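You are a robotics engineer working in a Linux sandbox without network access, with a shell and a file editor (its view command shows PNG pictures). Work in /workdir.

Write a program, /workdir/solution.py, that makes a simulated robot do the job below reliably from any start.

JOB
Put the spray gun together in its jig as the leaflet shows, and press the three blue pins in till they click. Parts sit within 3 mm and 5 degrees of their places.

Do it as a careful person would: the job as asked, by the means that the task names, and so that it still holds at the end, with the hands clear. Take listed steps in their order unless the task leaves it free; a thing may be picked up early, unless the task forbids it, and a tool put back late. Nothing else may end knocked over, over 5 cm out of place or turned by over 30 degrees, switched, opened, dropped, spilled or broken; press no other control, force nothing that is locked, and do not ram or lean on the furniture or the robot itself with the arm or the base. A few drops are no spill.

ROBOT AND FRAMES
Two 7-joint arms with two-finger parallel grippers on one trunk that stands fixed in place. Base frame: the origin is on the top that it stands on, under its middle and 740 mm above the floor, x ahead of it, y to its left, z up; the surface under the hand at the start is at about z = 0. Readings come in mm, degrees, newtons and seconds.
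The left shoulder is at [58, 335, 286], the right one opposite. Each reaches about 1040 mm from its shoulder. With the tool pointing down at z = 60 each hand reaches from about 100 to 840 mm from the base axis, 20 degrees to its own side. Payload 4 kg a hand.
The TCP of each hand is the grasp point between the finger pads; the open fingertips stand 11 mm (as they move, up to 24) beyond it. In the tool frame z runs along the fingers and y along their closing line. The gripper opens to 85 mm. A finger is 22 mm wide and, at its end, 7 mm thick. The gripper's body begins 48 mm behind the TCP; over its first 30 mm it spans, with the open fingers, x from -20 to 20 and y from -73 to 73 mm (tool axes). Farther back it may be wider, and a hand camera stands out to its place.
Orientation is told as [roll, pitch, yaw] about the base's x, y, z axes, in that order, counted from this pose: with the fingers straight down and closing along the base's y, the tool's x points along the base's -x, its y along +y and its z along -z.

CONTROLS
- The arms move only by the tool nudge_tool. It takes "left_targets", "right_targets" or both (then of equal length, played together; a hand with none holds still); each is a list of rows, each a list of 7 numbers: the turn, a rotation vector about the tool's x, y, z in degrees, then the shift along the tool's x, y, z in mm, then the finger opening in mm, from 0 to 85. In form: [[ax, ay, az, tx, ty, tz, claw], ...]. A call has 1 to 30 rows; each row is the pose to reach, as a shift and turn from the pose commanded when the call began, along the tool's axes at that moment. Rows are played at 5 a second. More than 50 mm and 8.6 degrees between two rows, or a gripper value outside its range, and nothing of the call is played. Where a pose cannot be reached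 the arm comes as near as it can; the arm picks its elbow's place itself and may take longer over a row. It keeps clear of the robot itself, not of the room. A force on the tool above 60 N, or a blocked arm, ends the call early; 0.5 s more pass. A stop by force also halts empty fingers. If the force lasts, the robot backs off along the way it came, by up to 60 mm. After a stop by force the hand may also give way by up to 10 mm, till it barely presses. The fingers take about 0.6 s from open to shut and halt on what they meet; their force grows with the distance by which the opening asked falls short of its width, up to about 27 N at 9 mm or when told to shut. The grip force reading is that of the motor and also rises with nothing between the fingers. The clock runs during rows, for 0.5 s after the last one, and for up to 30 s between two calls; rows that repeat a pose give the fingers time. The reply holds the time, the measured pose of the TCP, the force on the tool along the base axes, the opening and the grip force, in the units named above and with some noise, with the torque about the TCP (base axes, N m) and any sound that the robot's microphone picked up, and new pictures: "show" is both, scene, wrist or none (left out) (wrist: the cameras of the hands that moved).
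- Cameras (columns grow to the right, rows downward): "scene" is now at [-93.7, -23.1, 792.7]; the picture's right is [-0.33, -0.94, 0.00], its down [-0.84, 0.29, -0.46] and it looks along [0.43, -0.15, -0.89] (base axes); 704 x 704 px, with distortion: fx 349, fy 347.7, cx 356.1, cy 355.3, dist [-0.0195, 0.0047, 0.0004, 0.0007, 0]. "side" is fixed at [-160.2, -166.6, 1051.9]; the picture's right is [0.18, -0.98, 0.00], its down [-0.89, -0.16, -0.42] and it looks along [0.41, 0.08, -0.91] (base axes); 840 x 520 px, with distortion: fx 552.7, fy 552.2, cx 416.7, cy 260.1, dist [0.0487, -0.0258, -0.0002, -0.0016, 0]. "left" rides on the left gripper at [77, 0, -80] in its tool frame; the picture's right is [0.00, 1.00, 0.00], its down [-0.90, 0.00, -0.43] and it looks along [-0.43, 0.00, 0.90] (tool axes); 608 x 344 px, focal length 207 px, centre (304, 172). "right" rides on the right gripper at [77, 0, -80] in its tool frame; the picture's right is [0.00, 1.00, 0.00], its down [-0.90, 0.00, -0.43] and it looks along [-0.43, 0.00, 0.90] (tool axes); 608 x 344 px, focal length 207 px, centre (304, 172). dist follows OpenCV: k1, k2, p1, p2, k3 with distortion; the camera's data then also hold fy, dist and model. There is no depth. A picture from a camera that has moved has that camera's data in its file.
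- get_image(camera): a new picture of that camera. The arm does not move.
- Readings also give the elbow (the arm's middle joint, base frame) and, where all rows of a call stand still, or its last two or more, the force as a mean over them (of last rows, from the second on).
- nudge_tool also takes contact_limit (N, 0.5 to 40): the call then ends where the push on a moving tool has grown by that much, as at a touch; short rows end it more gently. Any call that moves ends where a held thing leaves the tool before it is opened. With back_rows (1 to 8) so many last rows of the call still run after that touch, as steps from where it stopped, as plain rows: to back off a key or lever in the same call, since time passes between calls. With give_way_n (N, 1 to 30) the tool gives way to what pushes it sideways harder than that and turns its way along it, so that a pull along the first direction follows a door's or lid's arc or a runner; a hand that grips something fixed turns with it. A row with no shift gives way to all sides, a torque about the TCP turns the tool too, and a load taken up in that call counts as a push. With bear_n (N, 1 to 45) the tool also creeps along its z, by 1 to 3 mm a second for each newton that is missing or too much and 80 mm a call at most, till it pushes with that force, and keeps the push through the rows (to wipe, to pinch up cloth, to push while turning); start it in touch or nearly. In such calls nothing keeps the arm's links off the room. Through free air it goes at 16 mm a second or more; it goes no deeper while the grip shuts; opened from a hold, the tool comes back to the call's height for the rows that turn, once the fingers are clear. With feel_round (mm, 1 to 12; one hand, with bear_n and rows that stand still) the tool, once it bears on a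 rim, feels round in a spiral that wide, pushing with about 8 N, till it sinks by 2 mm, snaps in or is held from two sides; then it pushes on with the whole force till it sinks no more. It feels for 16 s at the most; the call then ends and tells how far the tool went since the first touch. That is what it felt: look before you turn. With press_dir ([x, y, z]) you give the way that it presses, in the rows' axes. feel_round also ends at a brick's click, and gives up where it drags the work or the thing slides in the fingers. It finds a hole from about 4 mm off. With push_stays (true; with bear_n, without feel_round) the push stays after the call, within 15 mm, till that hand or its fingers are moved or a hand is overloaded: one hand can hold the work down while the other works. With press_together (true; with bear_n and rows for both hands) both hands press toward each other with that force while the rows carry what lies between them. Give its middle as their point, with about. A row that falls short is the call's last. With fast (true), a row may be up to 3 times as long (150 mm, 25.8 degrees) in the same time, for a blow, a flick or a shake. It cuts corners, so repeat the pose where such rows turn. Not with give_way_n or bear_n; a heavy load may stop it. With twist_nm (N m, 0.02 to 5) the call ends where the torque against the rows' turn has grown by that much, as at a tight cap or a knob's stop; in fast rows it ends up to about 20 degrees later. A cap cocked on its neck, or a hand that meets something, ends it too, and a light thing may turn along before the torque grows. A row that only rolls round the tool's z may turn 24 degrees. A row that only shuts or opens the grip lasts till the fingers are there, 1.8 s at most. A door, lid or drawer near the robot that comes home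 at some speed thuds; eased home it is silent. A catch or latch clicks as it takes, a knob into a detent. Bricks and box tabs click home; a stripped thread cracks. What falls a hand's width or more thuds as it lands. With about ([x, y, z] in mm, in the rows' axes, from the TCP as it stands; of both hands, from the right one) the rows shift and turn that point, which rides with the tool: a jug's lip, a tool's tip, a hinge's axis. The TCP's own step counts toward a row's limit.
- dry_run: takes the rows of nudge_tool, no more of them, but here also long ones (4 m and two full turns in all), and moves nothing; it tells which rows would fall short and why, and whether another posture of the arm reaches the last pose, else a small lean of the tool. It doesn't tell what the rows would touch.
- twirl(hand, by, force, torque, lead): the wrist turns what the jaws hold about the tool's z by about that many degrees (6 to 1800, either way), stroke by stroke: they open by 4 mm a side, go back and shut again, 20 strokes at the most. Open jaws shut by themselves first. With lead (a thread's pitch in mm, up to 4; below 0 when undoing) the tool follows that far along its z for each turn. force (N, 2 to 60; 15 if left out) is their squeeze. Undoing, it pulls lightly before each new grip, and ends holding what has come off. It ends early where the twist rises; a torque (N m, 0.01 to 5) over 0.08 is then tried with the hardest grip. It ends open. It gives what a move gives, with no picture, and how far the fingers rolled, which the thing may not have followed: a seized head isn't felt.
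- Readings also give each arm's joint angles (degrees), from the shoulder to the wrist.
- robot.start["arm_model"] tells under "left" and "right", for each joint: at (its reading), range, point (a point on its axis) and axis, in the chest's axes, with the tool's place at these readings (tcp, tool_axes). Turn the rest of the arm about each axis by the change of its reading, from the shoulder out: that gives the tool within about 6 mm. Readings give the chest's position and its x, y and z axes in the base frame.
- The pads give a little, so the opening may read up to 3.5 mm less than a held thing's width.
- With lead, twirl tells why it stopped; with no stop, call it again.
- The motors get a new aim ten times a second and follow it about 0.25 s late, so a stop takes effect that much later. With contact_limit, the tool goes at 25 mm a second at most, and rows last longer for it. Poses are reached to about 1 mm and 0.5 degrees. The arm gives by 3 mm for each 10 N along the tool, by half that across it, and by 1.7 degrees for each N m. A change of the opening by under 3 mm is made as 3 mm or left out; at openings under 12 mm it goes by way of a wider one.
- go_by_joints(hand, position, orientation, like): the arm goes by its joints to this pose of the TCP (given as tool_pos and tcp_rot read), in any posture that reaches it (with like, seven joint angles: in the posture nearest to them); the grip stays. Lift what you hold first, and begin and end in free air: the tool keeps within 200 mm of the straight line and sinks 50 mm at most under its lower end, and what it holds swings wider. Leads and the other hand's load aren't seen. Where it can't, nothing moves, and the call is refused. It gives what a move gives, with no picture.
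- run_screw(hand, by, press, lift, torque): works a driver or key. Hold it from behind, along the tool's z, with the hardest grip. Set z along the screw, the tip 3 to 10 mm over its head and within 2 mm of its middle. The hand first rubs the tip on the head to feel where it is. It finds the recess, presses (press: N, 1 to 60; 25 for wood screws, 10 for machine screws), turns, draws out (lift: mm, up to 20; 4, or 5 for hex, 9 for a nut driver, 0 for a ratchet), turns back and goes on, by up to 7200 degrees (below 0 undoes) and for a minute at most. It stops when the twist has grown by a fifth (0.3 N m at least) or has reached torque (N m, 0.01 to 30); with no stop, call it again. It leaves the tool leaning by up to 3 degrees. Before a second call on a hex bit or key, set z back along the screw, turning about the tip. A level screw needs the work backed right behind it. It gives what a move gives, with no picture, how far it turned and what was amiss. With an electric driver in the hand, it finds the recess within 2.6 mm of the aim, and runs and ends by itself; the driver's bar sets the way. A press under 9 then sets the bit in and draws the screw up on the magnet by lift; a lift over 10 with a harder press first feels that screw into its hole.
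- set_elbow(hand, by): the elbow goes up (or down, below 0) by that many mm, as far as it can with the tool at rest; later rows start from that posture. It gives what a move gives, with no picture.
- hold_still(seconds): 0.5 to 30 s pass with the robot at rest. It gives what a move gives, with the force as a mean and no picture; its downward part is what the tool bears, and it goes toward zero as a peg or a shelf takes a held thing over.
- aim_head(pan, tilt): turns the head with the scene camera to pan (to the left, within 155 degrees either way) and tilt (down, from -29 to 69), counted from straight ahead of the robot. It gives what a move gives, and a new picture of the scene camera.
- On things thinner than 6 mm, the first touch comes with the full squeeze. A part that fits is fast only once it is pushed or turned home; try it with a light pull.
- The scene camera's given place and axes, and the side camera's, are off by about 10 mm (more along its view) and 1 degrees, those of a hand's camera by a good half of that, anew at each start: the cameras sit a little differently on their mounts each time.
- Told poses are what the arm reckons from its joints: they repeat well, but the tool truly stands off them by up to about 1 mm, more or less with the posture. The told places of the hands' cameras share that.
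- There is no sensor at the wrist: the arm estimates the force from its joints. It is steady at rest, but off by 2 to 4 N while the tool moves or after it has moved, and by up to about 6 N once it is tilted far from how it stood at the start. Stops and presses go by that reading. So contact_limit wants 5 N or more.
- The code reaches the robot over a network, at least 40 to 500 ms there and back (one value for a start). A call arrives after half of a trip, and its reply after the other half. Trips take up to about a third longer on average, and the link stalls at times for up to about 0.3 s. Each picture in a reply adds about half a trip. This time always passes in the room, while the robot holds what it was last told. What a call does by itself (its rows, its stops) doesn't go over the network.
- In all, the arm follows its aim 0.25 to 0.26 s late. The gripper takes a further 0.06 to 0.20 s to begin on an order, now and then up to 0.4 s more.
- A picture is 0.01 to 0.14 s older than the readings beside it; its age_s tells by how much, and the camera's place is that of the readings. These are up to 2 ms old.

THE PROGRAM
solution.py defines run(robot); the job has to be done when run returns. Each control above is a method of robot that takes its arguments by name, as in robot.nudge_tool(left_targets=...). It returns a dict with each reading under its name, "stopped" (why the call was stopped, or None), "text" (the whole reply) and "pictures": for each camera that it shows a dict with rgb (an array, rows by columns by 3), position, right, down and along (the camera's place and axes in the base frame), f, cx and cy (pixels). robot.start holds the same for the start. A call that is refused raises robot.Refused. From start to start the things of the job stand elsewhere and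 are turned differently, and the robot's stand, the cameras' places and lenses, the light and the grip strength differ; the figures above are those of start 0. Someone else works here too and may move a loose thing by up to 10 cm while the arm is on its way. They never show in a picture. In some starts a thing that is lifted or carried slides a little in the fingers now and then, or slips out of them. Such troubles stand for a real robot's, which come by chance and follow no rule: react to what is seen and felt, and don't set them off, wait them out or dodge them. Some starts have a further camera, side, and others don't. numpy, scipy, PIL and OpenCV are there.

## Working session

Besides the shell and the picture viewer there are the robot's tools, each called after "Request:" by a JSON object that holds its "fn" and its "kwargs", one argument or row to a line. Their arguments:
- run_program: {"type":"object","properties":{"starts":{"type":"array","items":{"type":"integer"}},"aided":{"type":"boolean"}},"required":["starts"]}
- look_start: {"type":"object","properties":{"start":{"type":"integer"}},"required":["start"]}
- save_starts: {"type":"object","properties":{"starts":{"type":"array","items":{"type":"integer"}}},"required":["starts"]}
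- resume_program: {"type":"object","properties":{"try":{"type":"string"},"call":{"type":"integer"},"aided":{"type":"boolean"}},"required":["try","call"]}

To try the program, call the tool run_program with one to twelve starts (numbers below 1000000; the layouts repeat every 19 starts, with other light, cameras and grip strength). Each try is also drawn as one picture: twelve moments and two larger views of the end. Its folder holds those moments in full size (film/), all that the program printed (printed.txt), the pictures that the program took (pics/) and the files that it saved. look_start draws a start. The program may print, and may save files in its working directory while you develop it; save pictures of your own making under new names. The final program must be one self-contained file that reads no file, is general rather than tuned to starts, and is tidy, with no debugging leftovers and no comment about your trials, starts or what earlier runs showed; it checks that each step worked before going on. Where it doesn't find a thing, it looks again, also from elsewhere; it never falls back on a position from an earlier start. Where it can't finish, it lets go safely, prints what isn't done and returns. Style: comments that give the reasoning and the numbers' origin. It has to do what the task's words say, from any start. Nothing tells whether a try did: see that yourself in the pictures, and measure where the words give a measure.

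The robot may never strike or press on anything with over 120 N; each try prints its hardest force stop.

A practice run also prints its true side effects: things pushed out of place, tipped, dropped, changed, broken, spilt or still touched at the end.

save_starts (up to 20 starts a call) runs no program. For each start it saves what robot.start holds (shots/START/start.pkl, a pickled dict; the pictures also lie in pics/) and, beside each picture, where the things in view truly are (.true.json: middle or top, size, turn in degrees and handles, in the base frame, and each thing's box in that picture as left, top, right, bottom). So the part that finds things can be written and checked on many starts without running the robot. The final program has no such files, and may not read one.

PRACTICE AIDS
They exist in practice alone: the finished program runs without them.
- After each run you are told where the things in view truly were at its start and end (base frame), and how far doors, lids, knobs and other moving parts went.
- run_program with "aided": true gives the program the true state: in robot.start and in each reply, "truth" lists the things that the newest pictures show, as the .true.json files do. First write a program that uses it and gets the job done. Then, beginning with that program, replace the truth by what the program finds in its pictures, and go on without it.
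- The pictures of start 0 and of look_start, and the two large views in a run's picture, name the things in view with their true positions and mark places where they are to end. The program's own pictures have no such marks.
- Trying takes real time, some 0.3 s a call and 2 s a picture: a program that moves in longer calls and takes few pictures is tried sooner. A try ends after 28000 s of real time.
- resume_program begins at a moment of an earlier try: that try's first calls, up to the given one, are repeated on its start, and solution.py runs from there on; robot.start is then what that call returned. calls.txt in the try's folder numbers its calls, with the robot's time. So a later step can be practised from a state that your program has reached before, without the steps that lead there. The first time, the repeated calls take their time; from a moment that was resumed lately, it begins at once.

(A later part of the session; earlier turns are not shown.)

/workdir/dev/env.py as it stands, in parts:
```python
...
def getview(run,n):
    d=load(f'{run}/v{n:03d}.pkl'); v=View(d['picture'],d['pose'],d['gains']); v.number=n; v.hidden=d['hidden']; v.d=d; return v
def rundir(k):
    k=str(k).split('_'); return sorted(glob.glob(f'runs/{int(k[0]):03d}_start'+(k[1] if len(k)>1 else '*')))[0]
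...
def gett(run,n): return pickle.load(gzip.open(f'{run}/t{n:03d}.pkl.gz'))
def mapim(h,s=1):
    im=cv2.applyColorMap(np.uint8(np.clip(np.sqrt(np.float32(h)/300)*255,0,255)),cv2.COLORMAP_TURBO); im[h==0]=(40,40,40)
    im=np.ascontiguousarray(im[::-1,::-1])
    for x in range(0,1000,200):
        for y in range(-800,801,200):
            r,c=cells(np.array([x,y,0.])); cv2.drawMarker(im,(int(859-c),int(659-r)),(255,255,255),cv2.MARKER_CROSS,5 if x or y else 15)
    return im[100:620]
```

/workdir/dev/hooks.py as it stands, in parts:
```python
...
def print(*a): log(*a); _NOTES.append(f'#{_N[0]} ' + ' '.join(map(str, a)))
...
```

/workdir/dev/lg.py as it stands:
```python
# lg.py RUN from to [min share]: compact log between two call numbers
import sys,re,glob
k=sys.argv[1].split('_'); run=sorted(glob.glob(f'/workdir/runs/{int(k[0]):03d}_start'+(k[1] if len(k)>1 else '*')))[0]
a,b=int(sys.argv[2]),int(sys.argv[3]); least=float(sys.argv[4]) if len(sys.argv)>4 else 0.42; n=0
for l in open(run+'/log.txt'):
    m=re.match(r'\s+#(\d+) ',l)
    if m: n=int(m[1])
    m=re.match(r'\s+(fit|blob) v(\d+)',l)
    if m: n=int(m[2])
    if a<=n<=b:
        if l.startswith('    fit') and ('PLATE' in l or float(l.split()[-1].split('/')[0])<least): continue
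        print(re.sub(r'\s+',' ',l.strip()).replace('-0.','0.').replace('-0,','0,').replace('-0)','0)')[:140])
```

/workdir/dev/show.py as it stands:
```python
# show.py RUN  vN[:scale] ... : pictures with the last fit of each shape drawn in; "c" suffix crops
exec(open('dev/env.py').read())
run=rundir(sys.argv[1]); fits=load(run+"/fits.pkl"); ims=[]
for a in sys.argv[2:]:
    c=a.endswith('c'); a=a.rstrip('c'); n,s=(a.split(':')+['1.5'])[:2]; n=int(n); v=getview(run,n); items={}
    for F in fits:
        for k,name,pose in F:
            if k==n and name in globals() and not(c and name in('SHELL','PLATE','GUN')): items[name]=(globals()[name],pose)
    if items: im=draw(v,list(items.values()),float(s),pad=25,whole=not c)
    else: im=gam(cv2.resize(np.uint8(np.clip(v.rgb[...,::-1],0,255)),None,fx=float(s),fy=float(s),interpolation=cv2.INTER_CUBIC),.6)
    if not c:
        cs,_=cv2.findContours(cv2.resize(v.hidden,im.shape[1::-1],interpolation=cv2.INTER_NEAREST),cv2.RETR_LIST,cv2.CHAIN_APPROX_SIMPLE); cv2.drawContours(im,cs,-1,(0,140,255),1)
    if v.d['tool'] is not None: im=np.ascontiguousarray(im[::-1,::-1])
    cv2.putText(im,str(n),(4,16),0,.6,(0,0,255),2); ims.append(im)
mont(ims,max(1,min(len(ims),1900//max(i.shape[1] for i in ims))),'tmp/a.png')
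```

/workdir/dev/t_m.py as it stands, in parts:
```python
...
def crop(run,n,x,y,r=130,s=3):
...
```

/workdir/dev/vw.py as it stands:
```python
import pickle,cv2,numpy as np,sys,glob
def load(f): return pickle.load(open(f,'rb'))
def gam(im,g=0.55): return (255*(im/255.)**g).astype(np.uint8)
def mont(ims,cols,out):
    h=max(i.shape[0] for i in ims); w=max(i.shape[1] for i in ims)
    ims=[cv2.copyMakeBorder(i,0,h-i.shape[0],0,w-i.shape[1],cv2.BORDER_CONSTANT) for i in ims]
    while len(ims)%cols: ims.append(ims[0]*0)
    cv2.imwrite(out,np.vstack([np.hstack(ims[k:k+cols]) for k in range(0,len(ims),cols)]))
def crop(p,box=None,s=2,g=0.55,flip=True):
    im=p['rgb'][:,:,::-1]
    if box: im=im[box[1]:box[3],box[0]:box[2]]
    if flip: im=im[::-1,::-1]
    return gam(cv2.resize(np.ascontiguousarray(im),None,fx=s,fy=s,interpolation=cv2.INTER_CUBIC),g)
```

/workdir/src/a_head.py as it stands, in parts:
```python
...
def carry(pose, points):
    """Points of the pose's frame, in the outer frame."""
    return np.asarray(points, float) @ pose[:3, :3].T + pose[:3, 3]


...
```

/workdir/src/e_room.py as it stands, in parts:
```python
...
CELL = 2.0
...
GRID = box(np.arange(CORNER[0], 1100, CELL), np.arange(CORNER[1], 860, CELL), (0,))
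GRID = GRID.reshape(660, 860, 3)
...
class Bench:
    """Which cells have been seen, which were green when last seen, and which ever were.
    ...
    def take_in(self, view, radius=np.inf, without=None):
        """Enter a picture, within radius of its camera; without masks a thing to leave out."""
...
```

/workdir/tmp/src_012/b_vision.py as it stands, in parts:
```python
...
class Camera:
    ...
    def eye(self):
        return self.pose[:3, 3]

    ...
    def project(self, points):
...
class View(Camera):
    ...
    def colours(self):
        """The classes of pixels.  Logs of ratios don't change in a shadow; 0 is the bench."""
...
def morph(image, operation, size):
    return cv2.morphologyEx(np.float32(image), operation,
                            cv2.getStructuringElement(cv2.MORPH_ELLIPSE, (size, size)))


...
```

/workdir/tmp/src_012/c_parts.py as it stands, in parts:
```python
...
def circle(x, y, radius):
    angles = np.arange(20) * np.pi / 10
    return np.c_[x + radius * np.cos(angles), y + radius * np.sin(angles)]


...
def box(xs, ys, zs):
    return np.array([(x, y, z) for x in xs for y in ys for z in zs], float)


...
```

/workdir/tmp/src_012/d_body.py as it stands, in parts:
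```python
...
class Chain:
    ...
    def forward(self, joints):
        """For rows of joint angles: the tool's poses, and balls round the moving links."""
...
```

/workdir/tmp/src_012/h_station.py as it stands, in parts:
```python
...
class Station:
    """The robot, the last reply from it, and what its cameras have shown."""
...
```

```bash
cd /workdir; python3 dev/lg.py 13_18 109 146 0.5| grep -v "^REFUSED\|^fit" | cut -c1-150; python3 dev/lg.py 13_17 100 150 0.5| grep -v "^REFUSED\|^fit" | cut -c1-150
```

```text
sits cover True
===== pin 1 at call 109
options (36.2,-199.9,5.8|[ 0. 0. 124.5]) 120 lF2:17.8 lF5:19.4 lF8:19.9 lF12:21.7
#110 372s r go (173.2,-640.5,339.8|200,0,0) q[7,14,96,99,-14,82,110]
#111 376s l go (446.2,190.3,186.6|105,0,14) q[44,22,45,112,-36,54,96]
#112 379s l go (45.5,-158.8,64.2|60,0,25) q[103,38,29,120,-84,32,114]
options (37.7,-200.2,6.6|[ -6.1 3.2 124.4]) 0 lF2:14.6 lF5:18.0 lF8:18.1 lF12:18.7
#114 387s l go (33.4,-193.6,71.0|-55,0,-5) q[93,42,-3,93,8,41,134]
#116 392s l nu (34.4,-195.7,25.9|-55,0,-5) gap 26.0 F[-1, -1, 2]
#117 394s l nu (34.3,-195.6,26.0|-55,0,-5) gap 12.0 F[-1, -1, 2]
TRUTH push pin [30, -190, 6, 36, 90]
#118 396s l nu (34.2,-195.7,73.6|-55,0,-5) gap 12.0 F[1, -1, 2] off[ 0.3 0.2 -1.1]
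TRUTH push pin [30, -190, 54, 36, 90]
#119 409s l go (-27.1,-135.4,73.2|150,0,0) q[91,40,-14,99,13,44,-82] off[0.1 0.5 0.8]
TRUTH push pin [-20, -140, 54, 176, 95]
#120 413s l nu (-27.4,-135.9,26.0|150,0,0) gap 12.0 F[0, 0, 2] off[ 0.4 0.8 -1. ]
TRUTH push pin [-20, -141, 7, 177, 95]
#121 415s l nu (-27.4,-135.8,25.9|150,0,0) gap 18.5 F[0, 0, 1] off[ 2.6 -1.5 0.9]
TRUTH push pin [-17, -140, 5, 15, 78]
#122 418s l nu (-27.4,-135.3,71.2|150,0,0) gap 85.2 F[1, 0, 2]
options (-28.8,-133.1,6.5|[ 1.3 4.7 -30. ]) 0 lD0:2.2 lD1:3.6 rD0:5.5 rD1:6.7
#124 421s l go (-27.2,-135.4,121.4|150,0,0) q[100,34,0,97,0,49,-71]
#125 425s l nu (-124.2,-153.1,131.1|150,0,14) gap 85.2 F[0, 0, 2]
#126 428s l nu (-153.2,-171.1,141.3|150,0,28) gap 85.2 F[0, -1, 1]
#127 431s l nu (-157.8,-184.1,148.6|150,0,38) gap 85.2 F[2, 0, 1]
#128 433s l nu (-143.2,-190.5,139.8|150,0,42) gap 85.2 F[1, 0, 1]
TRAVEL FAILED 123 (-99.5,-207.8,111.6|150,0,55) a move fell short
Setback: a move fell short.
===== pin 1 at call 128
options (-28.8,-133.1,6.5|[ 1.3 4.7 -30. ]) 120 lD1:3.6 rD0:5.5 rD1:6.7 lD0:8.2
#129 440s l go (-63.3,-162.7,101.8|77,-7,4) q[79,50,-52,94,54,62,-46]
#130 446s l go (12.9,-122.5,63.7|30,0,25) q[50,46,-45,116,24,19,46]
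options (-28.4,-133.1,6.7|[ 1.8 6.5 -30.7]) 0 lD1:3.5 rD1:6.6 lF2:14.6 lF3:14.6
#132 454s l go (-47.4,-170.8,93.0|95,-13,2) q[95,46,-26,86,35,62,-49]
#133 456s l nu (-60.1,-180.4,98.4|108,-19,10) gap 85.2 F[3, 0, 1]
#134 459s l nu (-71.5,-189.8,104.6|122,-19,22) gap 85.2 F[1, -1, 0]
#135 462s l nu (-84.0,-199.6,110.1|135,-13,35) gap 85.2 F[0, -1, 2]
#136 464s l nu (-96.7,-208.7,116.5|149,0,45) gap 85.2 F[1, 1, 1]
#138 467s l nu (-79.6,-180.2,99.9|149,0,45) gap 85.2 F[1, -2, 1]
#139 470s l nu (-62.0,-151.8,83.1|149,0,45) gap 85.2 F[2, -1, 2]
#140 471s l nu (-57.9,-144.9,78.9|149,0,45) gap 85.2 F[2, -1, 0]
#141 473s l nu (-57.9,-144.9,78.8|149,0,45) gap 85.2 F[2, 0, 0]
TRAVEL FAILED 137 (-45.1,-123.2,66.2|149,0,45) a move fell short
Setback: a move fell short.
===== pin 1 at call 141
options (-28.4,-133.1,6.7|[ 1.8 6.5 -30.7]) 120 rD1:6.6 lD1:9.5 lF2:14.6 lF3:14.6
#142 476s l nu (27.9,-157.4,92.3|151,-9,42) gap 85.2 F[1, -1, 1]
#143 483s l go (469.7,250.8,202.1|157,-23,-6) q[2,30,-37,99,40,74,-31]
#144 489s l go (248.6,610.2,312.8|160,1,-4) q[-106,16,-68,98,18,80,56]
#145 492s l go (172.5,640.2,340.3|160,0,0) q[-136,21,-88,96,21,84,65]
#146 496s r go (-43.6,-617.0,275.5|189,0,6) q[-42,15,90,110,-19,75,147]
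#100 327s r nu (372.6,-250.1,87.1|192,0,-1) gap 85.2 F[-2, -1, -1]
sits cover True
===== pin 1 at call 101
options (450.3,199.3,5.7|[ 0. 0. -144.]) 120 rF3:16.1 rF2:16.3 rF8:17.0 rF5:17.0
#102 334s r go (409.6,173.9,63.7|210,0,25) q[54,46,-13,95,52,28,-75]
options (454.5,199.1,6.4|[ 5.4 1.7 -145.1]) 0 lD1:11.1 lD0:11.9 rF3:15.8 rF2:15.8
#104 344s r go (247.8,-382.9,252.4|203,0,8) q[-117,36,-130,130,28,69,-3]
#105 348s r go (172.8,-640.7,340.3|200,0,0) q[-135,27,-95,96,27,87,58]
#106 354s l go (415.2,292.4,115.0|35,0,48) q[-24,55,-27,83,-3,86,147]
#108 356s l go (367.8,237.3,82.1|35,0,48) q[-20,54,-26,95,-6,73,146]
#109 358s l go (471.5,211.0,66.4|35,0,48) q[-6,62,-11,71,-17,88,150]
#111 360s l nu (476.0,214.2,73.1|35,1,55) gap 34.8 F[-4, 2, 15] stopped in row 3 (left hand): the arm was blocked (hand on something outside
Setback: the fingers met something on their way to the pin 1.
#112 362s l nu (476.6,213.3,73.8|35,1,54) gap 41.2 F[1, -2, 0]
#113 365s l nu (487.0,221.5,105.5|35,0,54) gap 85.2 F[0, 0, 0]
===== pin 1 at call 113
options (454.7,198.6,5.0|[ -9.5 -3. -144.6]) 120 lF2:14.4 lF3:14.4 lF5:16.1 lF8:16.1
#114 369s l go (461.5,220.6,65.3|60,0,25) q[7,42,11,102,-34,57,147]
options (455.0,198.9,6.5|[ 5.9 1.8 -145.3]) 0 lF2:14.3 lF3:14.3 lF5:16.2 lF8:16.2
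#116 372s l go (448.4,194.8,70.5|35,0,-4) q[35,33,18,115,-12,32,136]
#118 374s l nu (449.1,195.8,73.9|34,0,-5) gap 26.0 F[2, 1, 2] TOUCH
Setback: the fingers met something on their way to the pin 1.
#119 376s l nu (448.1,196.5,73.5|34,0,-5) gap 32.0 F[0, 2, 4]
#120 379s l nu (446.9,195.7,117.7|34,0,-5) gap 85.2 F[0, 2, 0]
===== pin 1 at call 120
options (455.4,199.0,6.5|[ 6.1 1.9 -145.9]) 120 lD0:5.4 lD1:10.8 lF3:14.3 lF5:16.2
#121 382s l go (461.8,221.6,63.5|60,0,25) q[6,42,10,102,-34,56,147]
TRUTH push pin [505, 136, 5, 140, 78]
options (455.0,198.4,6.4|[ 5.4 1.7 -145.1]) 0 lF3:14.6 lF5:16.5 lF8:16.5 lF4:16.6
#123 393s l go (448.7,194.2,70.9|215,0,4) q[54,39,47,115,-40,40,-18]
#125 398s l nu (448.9,194.4,32.1|214,0,5) gap 25.6 F[2, 1, 2] TOUCH
#126 400s l nu (448.8,194.4,31.9|214,0,5) gap 25.6 F[2, 0, 3] TOUCH
Setback: the fingers met something on their way to the pin 1.
#127 401s l nu (449.1,194.1,32.4|215,0,5) gap 31.2 F[2, 0, 4]
#128 404s l nu (447.0,193.6,77.0|214,0,5) gap 84.8 F[0, 2, -1]
===== pin 1 at call 128
options (453.7,198.1,6.6|[ 6.9 2.1 -145.3]) 120 lD0:5.2 lD1:10.7 lF5:16.2 lF8:16.2
#129 407s l go (413.1,173.6,63.3|210,0,25) q[83,45,59,130,-55,18,-15]
options (455.2,198.9,6.4|[ 5.3 1.6 -145.6]) 0 lD0:6.6 lD1:10.9 lF5:16.1 lF8:16.1
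#131 413s l go (451.9,159.3,65.9|145,4,-11) q[46,46,38,97,-30,61,40]
#132 415s l go (479.3,149.4,67.1|104,31,-3) q[20,56,10,72,-19,84,71]
#133 417s l go (492.0,144.3,68.1|85,37,13) q[12,63,0,61,-17,93,88]
#134 419s l go (501.1,125.2,66.3|58,27,39) q[4,70,-16,52,-13,98,110] stopped (left hand): the arm was blocked (forearm on something outside)
TRAVEL FAILED 130 (531.6,130.0,71.2|34,0,56) stopped (left hand): the arm was blocked (forearm on something outside)
Setback: stopped (left hand): the arm was blocked (forearm on something outside).
===== pin 1 at call 134
options (455.2,198.9,6.4|[ 5.3 1.6 -145.6]) 120 lD1:10.9 lD0:12.6 lF5:16.1 lF8:16.1
#135 424s l go (461.4,221.6,64.4|60,0,25) q[-3,42,-3,102,-25,52,139]
options (455.1,199.0,6.5|[ 6.5 2. -145.4]) 0 lD1:10.8 lD0:11.3 lF5:16.2 lF8:16.2
#137 428s l go (415.6,292.9,115.1|34,0,47) q[-17,52,-14,84,-11,87,155]
#139 430s l go (367.9,237.7,82.2|34,0,47) q[-20,54,-26,96,-6,73,146]
#140 432s l go (472.1,210.6,65.2|34,0,47) q[-6,62,-11,71,-16,87,150]
#142 434s l nu (476.2,212.5,64.4|35,0,53) gap 84.8 F[0, -2, 0] stopped in row 2 (left hand): the arm was blocked; the commanded pose is now 
Setback: the fingers met something on their way to the pin 1.
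#143 435s l nu (476.3,212.5,64.6|35,0,53) gap 84.8 F[0, -2, 0]
#144 438s l nu (488.3,221.3,102.9|35,0,53) gap 84.8 F[-1, -3, -2]
===== pin 1 at call 144
options (455.0,198.6,5.0|[ -8.6 -2.7 -145. ]) 120 lF5:16.1 lF8:16.1 lF4:16.6 lF9:16.6
#145 442s l go (461.5,220.7,64.9|60,0,25) q[-2,42,-3,102,-25,52,139]
options (455.1,198.5,6.4|[ 5.5 1.7 -146. ]) 0 lD0:11.6 lF5:16.1 lF8:16.1 lF4:16.3
#147 447s l go (504.7,126.0,74.0|36,1,50) q[-5,69,-26,58,-11,91,134] stopped (left hand): the arm was blocked (hand on something outside); t
TRAVEL FAILED 146 (530.9,128.9,71.3|34,0,56) stopped (left hand): the arm was blocked (hand on something outside)
Setback: stopped (left hand): the arm was blocked (hand on something outside).
===== pin 1 at call 147
options (455.1,198.5,6.4|[ 5.5 1.7 -146. ]) 120 lF5:16.1 lF8:16.1 lF4:16.3 lF9:16.3
#148 451s l go (461.2,221.0,63.3|60,0,25) q[-3,42,-3,102,-25,52,138]
options (455.1,198.8,6.5|[ 6. 1.9 -145.4]) 0 lF5:16.2 lF8:16.2 lF4:16.3 lF9:16.3
#150 455s l go (448.7,200.3,68.8|43,0,-5) q[22,32,1,114,8,31,108]
```

```bash
cd /workdir; cat dev/t_m.py; ls runs/013_start17/ | tr '\n' ' ' | cut -c1-1500; python3 dev/show.py 13_17 2:1.3 103:1.5 115:1.5 130:1.5
```

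```text
exec(open('dev/env.py').read())
def crop(run,n,x,y,r=130,s=3):
    run=rundir(run); k=max(int(f[-10:-7]) for f in glob.glob(run+'/[tx]???.pkl.gz') if int(f[-10:-7])<=n)
    h=np.float32(pickle.load(gzip.open(glob.glob(run+f'/[tx]{k:03d}.pkl.gz')[0]))['heights']); i,j=cells(np.array([x,y,0.])); q=r//2
    h=h[i-q:i+q+1,j-q:j+q+1][::-1,::-1]
    im=cv2.applyColorMap(np.uint8(np.clip(np.sqrt(h/300)*255,0,255)),cv2.COLORMAP_TURBO); im[h==0]=(40,40,40)
    im=cv2.resize(im,None,fx=s,fy=s,interpolation=cv2.INTER_NEAREST); cv2.drawMarker(im,(q*s+1,q*s+1),(255,255,255),cv2.MARKER_CROSS,9)
    for a in range(5,2*q,15):
        for b in range(5,2*q,15):
            if h[a,b]>0: cv2.putText(im,str(int(h[a,b])),(b*s-8,a*s),0,.33,(255,255,255),1)
    return im
if __name__=='__main__':
    ims=[crop('12_14',236,561,30),crop('12_17',183,414,255)]
    for n in (182,185):
        v=getview(rundir('12_17'),n); ims.append(gam(np.uint8(np.clip(v.rgb[::-1,::-1,::-1],0,255)),.6))
    mont(ims,2,'tmp/a.png')
calls.txt ck101.pkl.gz ck113.pkl.gz ck120.pkl.gz ck128.pkl.gz ck134.pkl.gz ck144.pkl.gz ck147.pkl.gz ck185.pkl.gz ck221.pkl.gz ck26.pkl.gz ck51.pkl.gz ck66.pkl.gz ck79.pkl.gz film film.png fits.pkl log.txt pics printed.txt solution.py t002.pkl.gz t003.pkl.gz t005.pkl.gz t007.pkl.gz t011.pkl.gz t013.pkl.gz t015.pkl.gz t020.pkl.gz t026.pkl.gz t028.pkl.gz t031.pkl.gz t034.pkl.gz t036.pkl.gz t038.pkl.gz t040.pkl.gz t045.pkl.gz t051.pkl.gz t053.pkl.gz t059.pkl.gz t066.pkl.gz t068.pkl.gz t073.pkl.gz t079.pkl.gz t081.pkl.gz t083.pkl.gz t085.pkl.gz t088.pkl.gz t093.pkl.gz t101.pkl.gz t103.pkl.gz t105.pkl.gz t107.pkl.gz t113.pkl.gz t115.pkl.gz t120.pkl.gz t122.pkl.gz t128.pkl.gz t134.pkl.gz t136.pkl.gz t138.pkl.gz t144.pkl.gz t147.pkl.gz t149.pkl.gz t155.pkl.gz t160.pkl.gz t162.pkl.gz t165.pkl.gz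 t170.pkl.gz t180.pkl.gz t185.pkl.gz t188.pkl.gz t190.pkl.gz t196.pkl.gz t201.pkl.gz t204.pkl.gz t209.pkl.gz t216.pkl.gz t221.pkl.gz t224.pkl.gz t229.pkl.gz t234.pkl.gz t236.pkl.gz t241.pkl.gz t251.pkl.gz t256.pkl.gz v002.pkl v005.pkl v007.pkl v011.pkl v013.pkl v015.pkl v017.pkl v022.pkl v026.pkl v031.pkl v034.pkl v036.pkl v038.pkl v040.pkl v042.pkl v047.pkl v051.pkl v053.pkl v056.pkl v062.pkl v066.pkl v068.pkl v070.pkl v075.pkl v079.pkl v081.pkl v083.pkl v085.pkl v090.pkl v097.pkl v101.pkl v103.pkl v107.pkl v110.pkl v115.pkl v117.pkl v122.pkl v124.pkl v130.pkl v136.pkl v138.pkl v141.pkl v146.pkl v149.pkl v152.pkl v160.pkl v165.pkl v167.pkl v173.pkl v176.pkl v180.pkl v188.pkl v193.pkl v201.pkl
```

View /workdir/tmp/a.png

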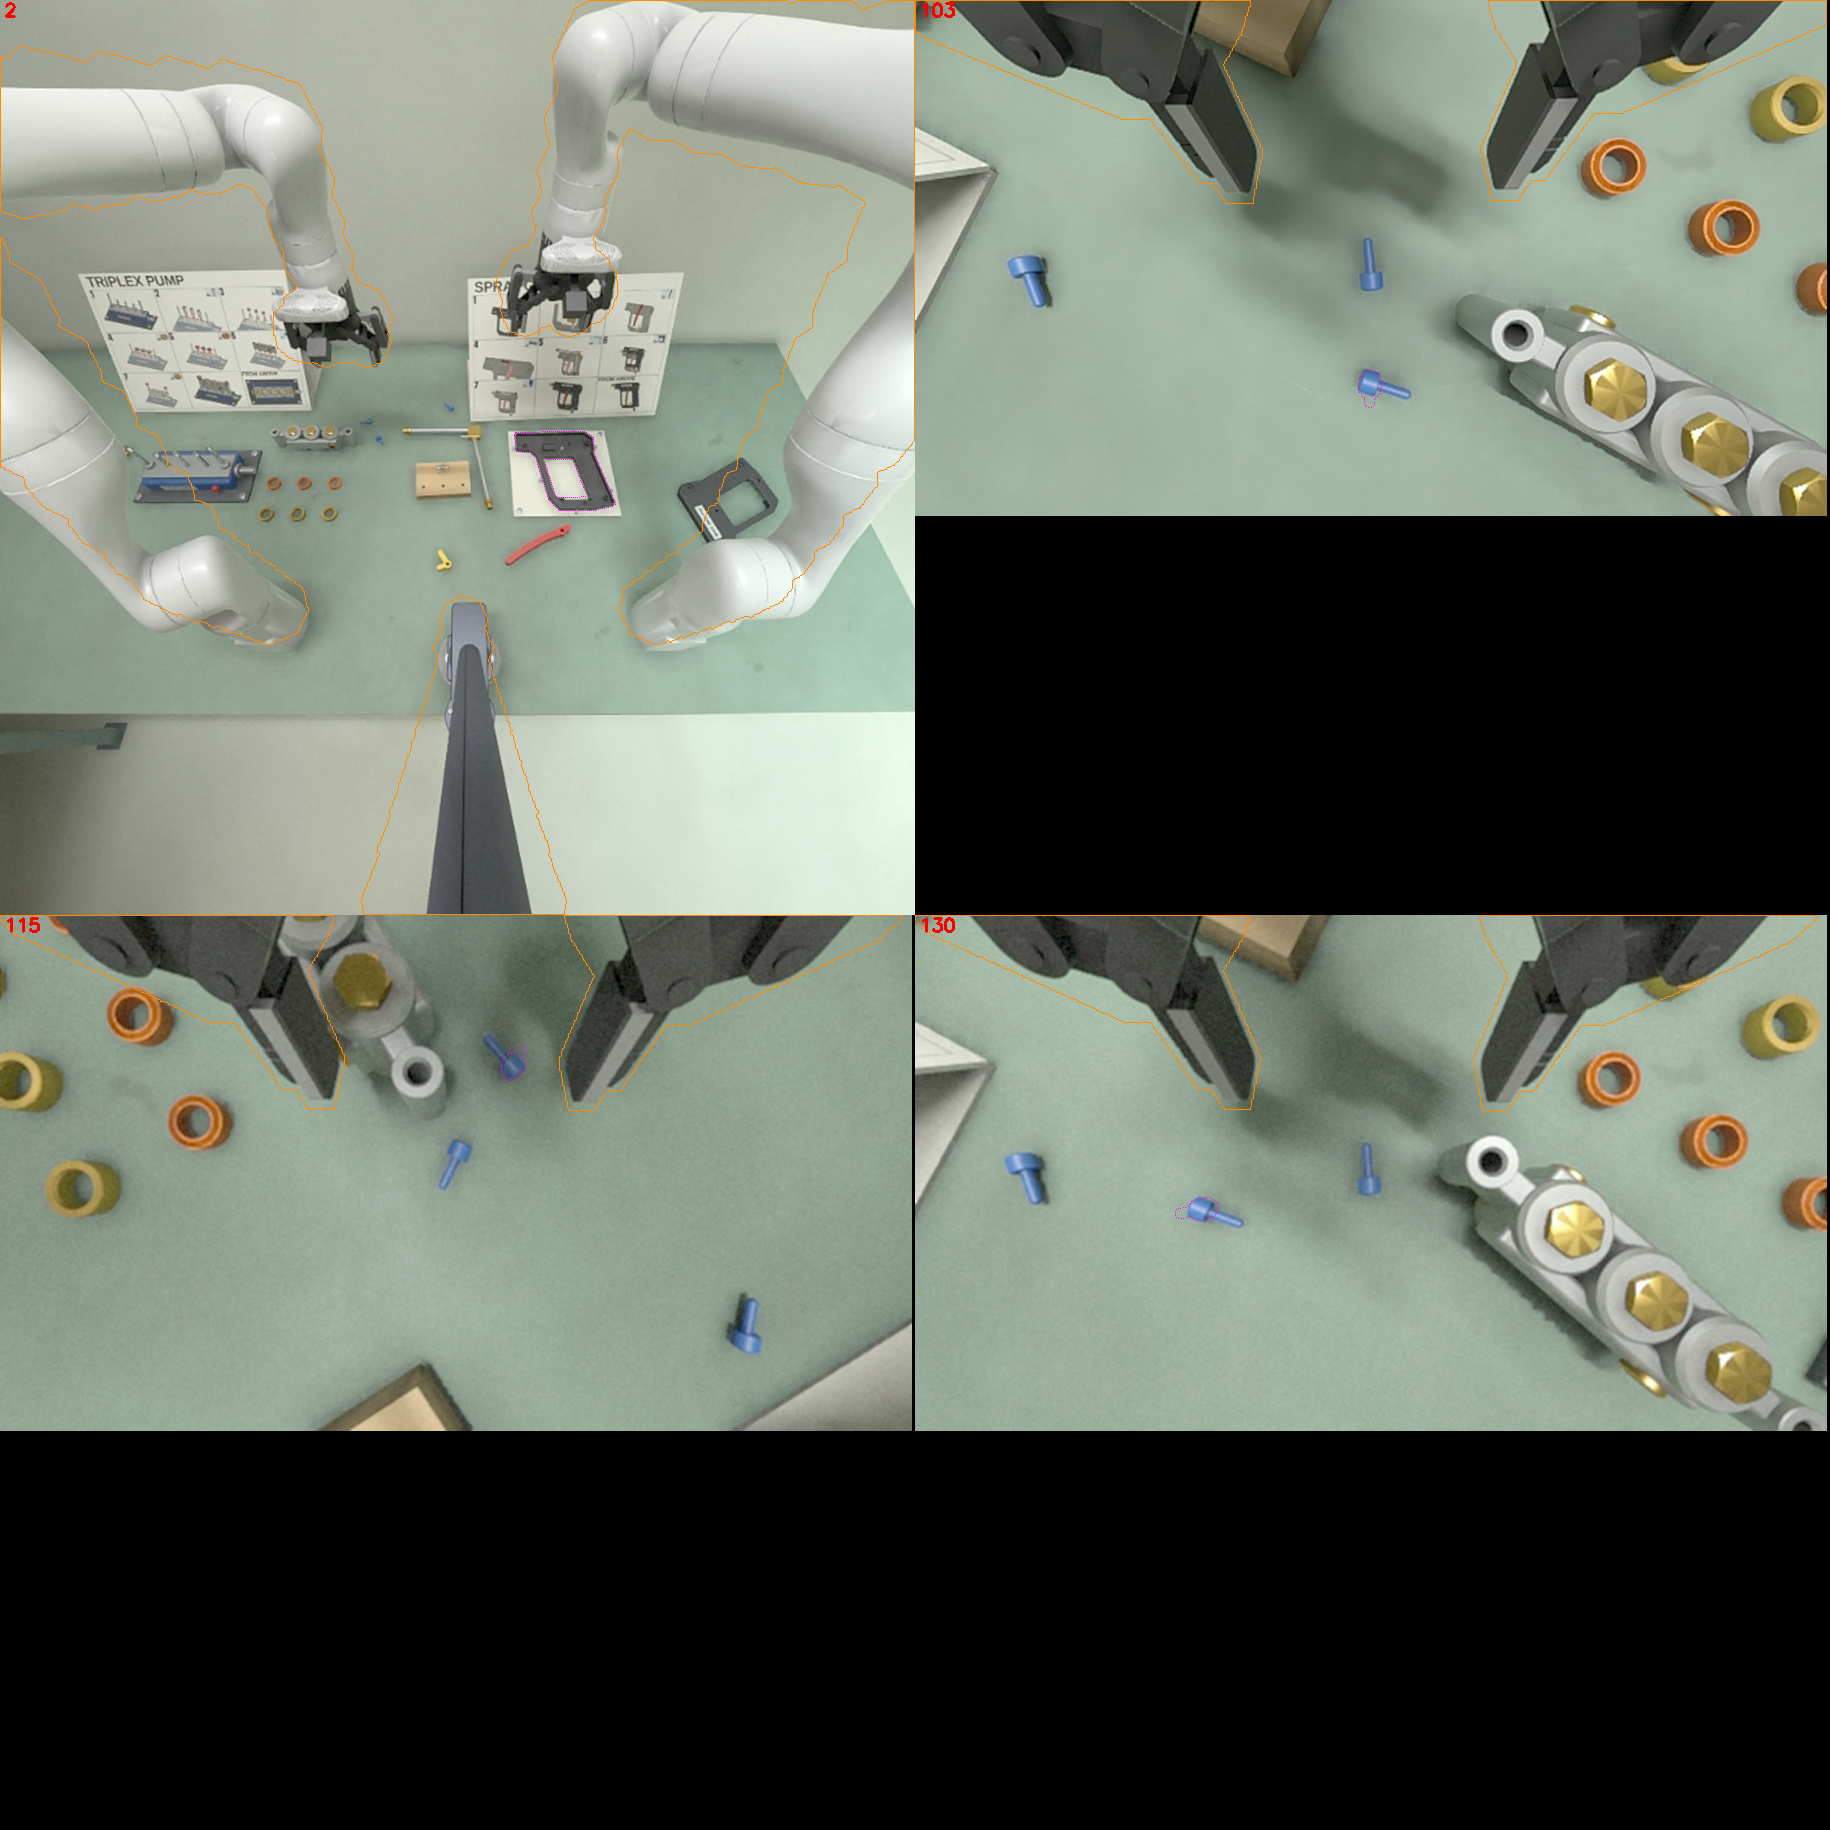

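```bash
cd /workdir; cat > tmp/t3.py <<'E'
__name__='x'
exec(open('dev/t_m.py').read())
mont([crop('13_17',n,500,280,240,3) for n in (101,103,128)],3,'tmp/a.png')
E
python3 tmp/t3.py; grep -o "leaflet middle[^;]*" runs/013_start17/*.txt | head -3; python3 - <<'E'
import json,glob
for f in glob.glob('/workdir/shots/17/pics/*.true.json'):
    d=json.load(open(f))
    for t in (d if isinstance(d,list) else d.get('things',d)):
        if t['name'] in('leaflet','pump manifold') or 'pump' in t['name']: print(f[-20:],t)
E
```

```text
s/000_side.true.json {'name': 'pump manifold', 'centre': [440.0, 330.0, 28.0], 'size': [176.0, 50.0, 56.0], 'yaw': -90.0, 'tilt': 0, 'foot_top_z': [0.0, 56.0], 'box': [163, 186, 261, 216]}
s/000_side.true.json {'name': 'leaflet', 'centre': [600.0, -215.0, 133.0], 'size': [420.0, 193.0, 265.0], 'yaw': -88.0, 'tilt': 0, 'foot_top_z': [0.0, 265.0], 'box': [357, -3, 588, 159]}
/000_scene.true.json {'name': 'pump manifold', 'centre': [440.0, 330.0, 28.0], 'size': [176.0, 50.0, 56.0], 'yaw': -90.0, 'tilt': 0, 'foot_top_z': [0.0, 56.0], 'box': [120, 350, 199, 384]}
/000_scene.true.json {'name': 'leaflet', 'centre': [600.0, -215.0, 133.0], 'size': [420.0, 193.0, 265.0], 'yaw': -88.0, 'tilt': 0, 'foot_top_z': [0.0, 265.0], 'box': [243, 165, 414, 317]}
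/000_right.true.json {'name': 'pump manifold', 'centre': [440.0, 330.0, 28.0], 'size': [176.0, 50.0, 56.0], 'yaw': -90.0, 'tilt': 0, 'foot_top_z': [0.0, 56.0], 'box': [490, 103, 608, 132]}
/000_right.true.json {'name': 'leaflet', 'centre': [600.0, -215.0, 133.0], 'size': [420.0, 193.0, 265.0], 'yaw': -88.0, 'tilt': 0, 'foot_top_z': [0.0, 265.0], 'box': [89, 145, 409, 335]}
s/000_left.true.json {'name': 'pump manifold', 'centre': [440.0, 330.0, 28.0], 'size': [176.0, 50.0, 56.0], 'yaw': -90.0, 'tilt': 0, 'foot_top_z': [0.0, 56.0], 'box': [333, 125, 448, 157]}
s/000_left.true.json {'name': 'leaflet', 'centre': [600.0, -215.0, 133.0], 'size': [420.0, 193.0, 265.0], 'yaw': -88.0, 'tilt': 0, 'foot_top_z': [0.0, 265.0], 'box': [0, 165, 215, 344]}
```

View /workdir/tmp/a.png

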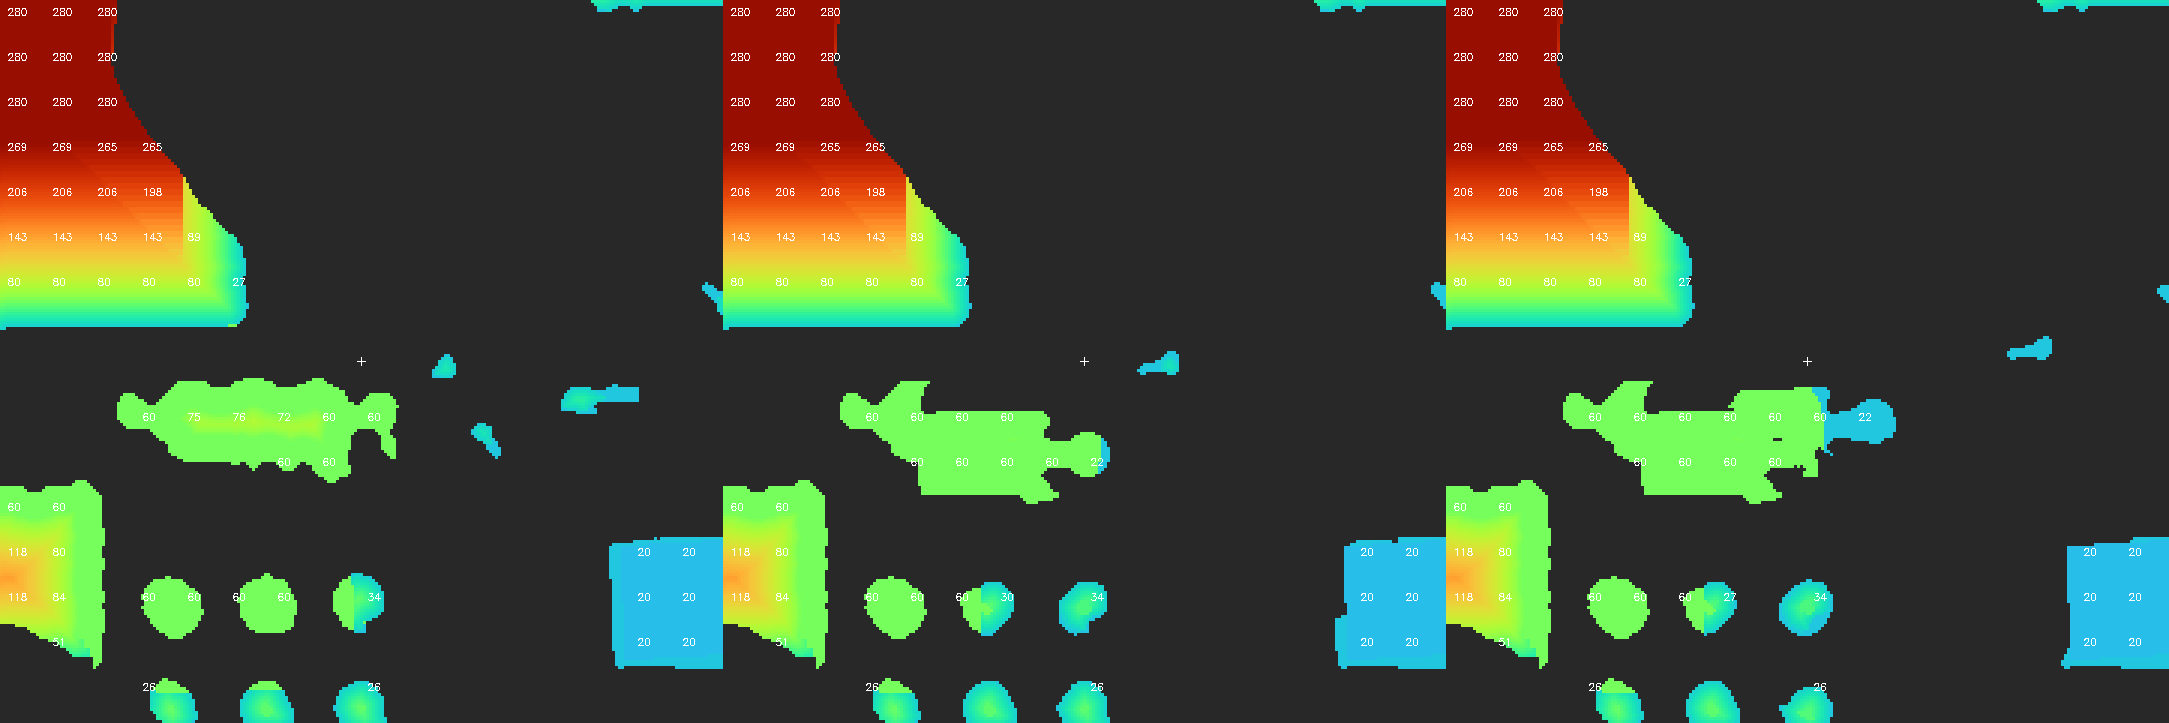

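```bash
cd /workdir; cat > tmp/t4.py <<'E'
exec(open('dev/env.py').read())
class R:
    class Refused(Exception): pass
R.start=load('shots/17/start.pkl'); st=Station(R); ch={a.side[0]:a.chain for a in st.arms}
print(ch['l'].links)
for q in ([4,70,-16,52,-13,98,110],[-5,69,-26,58,-11,91,134],[-6,62,-11,71,-17,88,150]):
    (p,),(b,)=ch['l'].forward(np.array(q,float)); print(p[:3,3],p[:3,2], b[[8,11,14,15,17,19],:3].round().tolist()); print(carry(p,box((45,95),(-50,50),(-110,))).round().tolist())
E
python3 tmp/t4.py; grep -n "^ *#\?13[3-5]\b\|^ *#\?147\b" runs/013_start17/calls.txt | cut -c1-400; head -c 600 runs/013_start17/calls.txt; ls runs/013_start17/film
```

```text
[420.83 314.43 309.5 ]
[502.27 122.76  64.81] [-0.68 -0.3  -0.67] [[455.0, 302.0, 430.0], [571.0, 263.0, 359.0], [687.0, 225.0, 288.0], [713.0, 216.0, 272.0], [645.0, 186.0, 206.0], [578.0, 156.0, 139.0]]
[[598.0, 92.0, 145.0], [530.0, 153.0, 187.0], [584.0, 56.0, 176.0], [516.0, 116.0, 218.0]]
[511.48 130.06  71.97] [-0.62 -0.45 -0.65] [[451.0, 364.0, 436.0], [564.0, 321.0, 363.0], [677.0, 278.0, 289.0], [702.0, 269.0, 272.0], [641.0, 224.0, 208.0], [580.0, 180.0, 144.0]]
[[585.0, 122.0, 177.0], [526.0, 202.0, 178.0], [560.0, 102.0, 215.0], [500.0, 183.0, 216.0]]
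[471.37 206.49  66.82] [-0.61 -0.42 -0.67] [[430.0, 369.0, 483.0], [534.0, 354.0, 389.0], [638.0, 339.0, 295.0], [662.0, 336.0, 274.0], [601.0, 295.0, 207.0], [540.0, 253.0, 141.0]]
[[542.0, 194.0, 174.0], [486.0, 277.0, 174.0], [515.0, 176.0, 211.0], [458.0, 258.0, 211.0]]
133:133 417.1 s go_by_joints
134:134 419.4 s go_by_joints
135:135 423.6 s go_by_joints
147:147 447.0 s go_by_joints
1 1.5 s aim_head
2 2.0 s get_image
3 18.5 s go_by_joints
4 20.4 s go_by_joints
5 20.7 s get_image
6 35.1 s go_by_joints
7 35.4 s get_image
8 39.8 s go_by_joints
9 42.7 s go_by_joints
10 49.5 s go_by_joints
11 49.9 s get_image
12 54.0 s go_by_joints
13 54.4 s get_image
14 63.6 s go_by_joints
15 63.9 s get_image
16 67.6 s go_by_joints
17 67.9 s get_image
18 72.7 s nudge_tool
19 74.3 s nudge_tool
20 76.7 s nudge_tool
21 80.2 s go_by_joints
22 80.5 s get_image
23 85.0 s nudge_tool
24 86.4 s nudge_tool
25 89.4 s nudge_tool
26 89.7 s get_image
27 100.3 s go_by_joints
28 103.6 s go_by_joints
29 109.000_0s.png
01_35s.png
02_73s.png
03_115s.png
04_157s.png
05_199s.png
06_256s.png
07_334s.png
08_415s.png
09_546s.png
10_683s.png
11_815s.png
```

```bash
cd /workdir; cat > tmp/t3.py <<'E'
exec(open('dev/env.py').read())
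h=np.float32(gett(rundir('13_17'),128)['heights']); im=mapim(h); print('wall at x',GRID[(h>1000).argmax(0)[[200,430,600]],0,0])
v=getview(rundir('13_17'),2); g=np.uint8(np.clip(v.rgb[...,::-1],0,255)).copy()
for x in (740,760,800):
    p=v.project(box((x,),range(-600,700,20),(0,)))
    for u in p: cv2.circle(g,(int(u[0]),int(u[1])),1,(0,0,255),-1)
m=np.uint8(v.colours['bench']*255)
mont([im,g[150:420],cv2.cvtColor(m[150:420],cv2.COLOR_GRAY2BGR)],2,'tmp/a.png')
E
python3 tmp/t3.py
```

```text
wall at x [826. 826. 824.]
```

View /workdir/tmp/a.png

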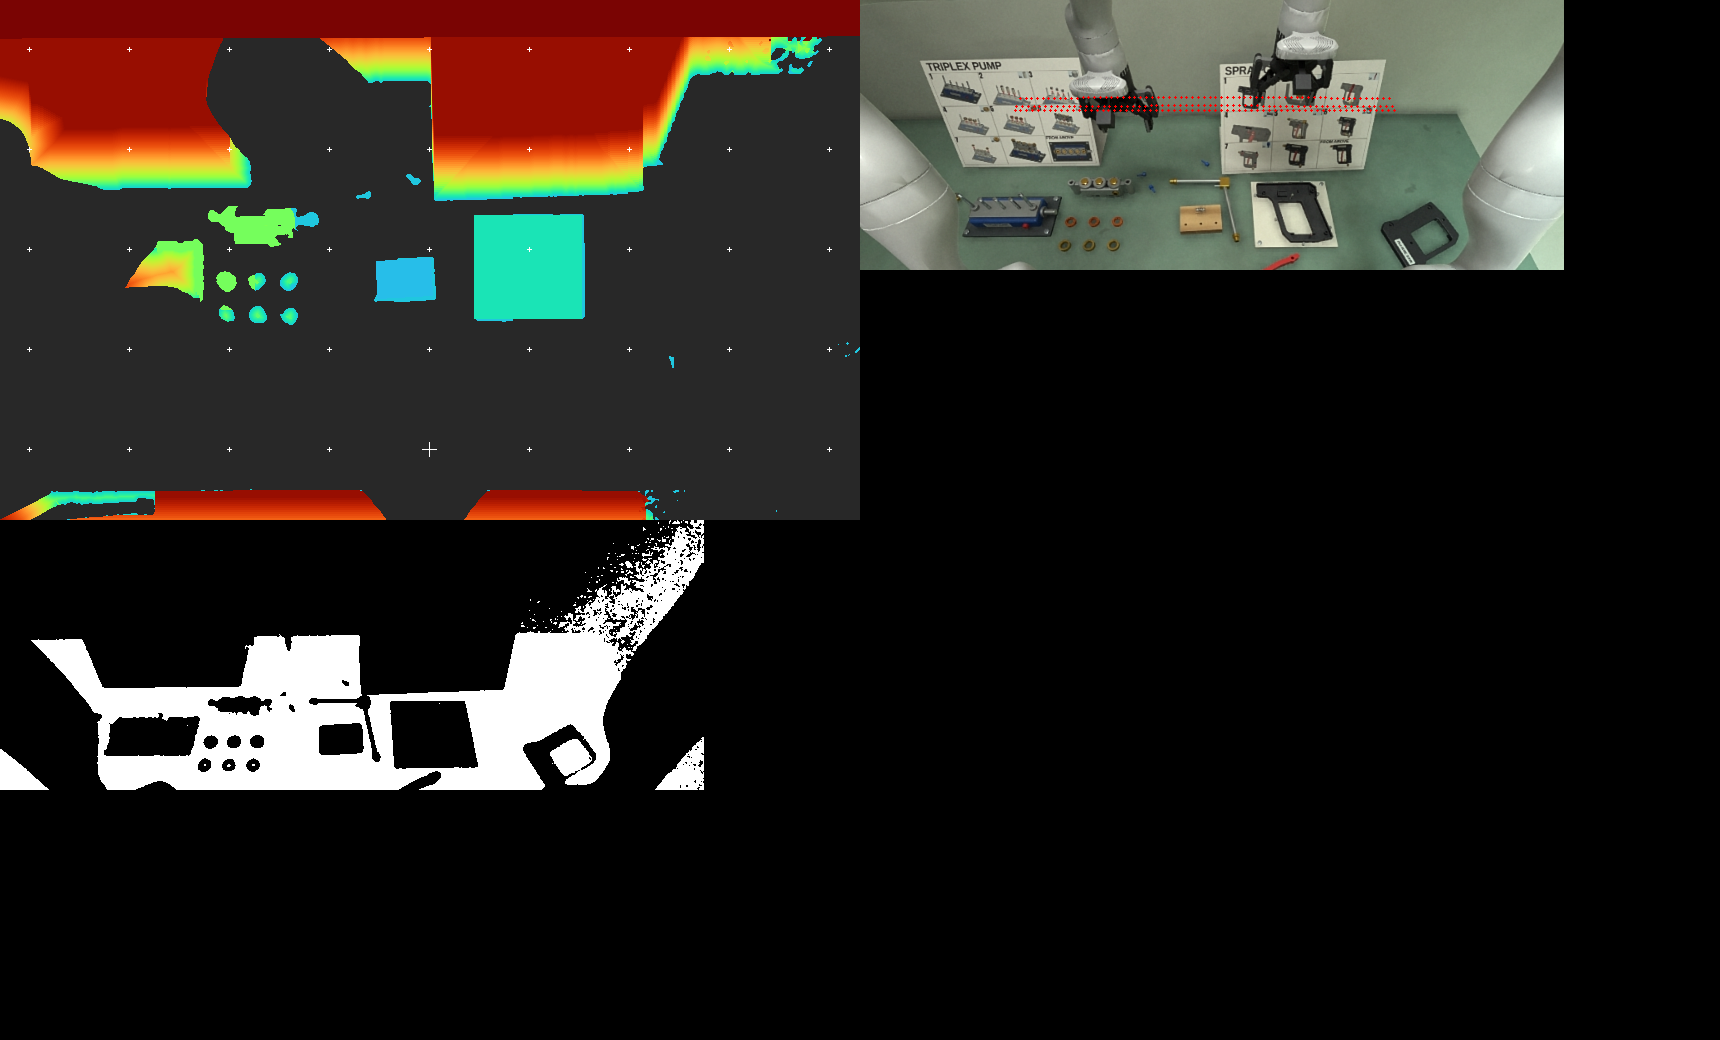

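```bash
cd /workdir; cat > dev/t_wall.py <<'E'
exec(open('dev/env.py').read())
def wall(low, seen, jig):
    def along(image, by):
        return cv2.warpAffine(np.uint8(image), np.c_[np.eye(2), by / CELL * jig[1::-1, 1]], image.shape[::-1], flags=cv2.INTER_NEAREST) > 0
    behind = (GRID[..., :2] - jig[:2, 3]) @ jig[:2, 1]
    edge = np.all([along(low, by) for by in (0, 15, 30, 45)] + [along(seen & ~low, -by) for by in (8, 25, 45)], 0)
    counts, bins = np.histogram(behind[edge], np.arange(0, 900, 10))
    return counts, bins
for run in sorted(glob.glob('runs/01[12]_*'))+['runs/013_start18']:
    ns=sorted(int(f[-7:-4]) for f in glob.glob(run+'/v???.pkl'))
    vs=[getview(run,n) for n in ns[:6]]; jig=vs[-1].d['jig']; b=Bench()
    b.take_in(vs[0])
    for v in vs[1:5]: b.take_in(v,radius=1.3*v.eye[2])
    low = morph(b.low, cv2.MORPH_OPEN, 7) > 0
    c,bins=wall(low,b.seen,jig); across, behind = np.moveaxis((GRID[..., :2] - jig[:2, 3]) @ jig[:2, :2], -1, 0)
    print(run[5:], round(np.quantile(behind[low & (abs(across) < 700)], 0.995)), {int(x):int(k) for x,k in zip(bins,c) if k>15 and x>220})
E
python3 dev/t_wall.py
```

```text
011_start0 388 {370: 277, 380: 573, 390: 161}
011_start1 375 {370: 254, 380: 138}
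011_start2 363 {350: 71, 360: 534, 370: 152}
011_start3 382 {370: 419, 380: 127, 390: 308}
011_start4 346 {330: 357, 340: 489, 350: 295}
011_start5 370 {360: 39, 370: 430, 380: 67}
012_start10 393 {380: 444, 390: 639, 400: 125}
012_start11 363 {350: 91, 360: 246, 370: 191}
012_start12 359 {360: 35, 370: 141}
012_start13 366 {360: 599, 370: 169}
012_start14 398 {380: 396, 390: 138, 400: 368, 410: 82}
012_start15 352 {340: 85, 350: 578, 360: 20}
012_start16 341 {}
012_start17 444 {340: 138, 350: 139, 360: 307, 370: 25, 450: 37, 500: 20}
012_start6 388 {370: 153, 380: 125, 390: 391, 400: 27}
012_start7 365 {350: 38, 360: 399, 370: 212}
012_start8 360 {350: 289, 360: 337}
012_start9 369 {360: 235, 370: 234}
013_start18 399 {}
```

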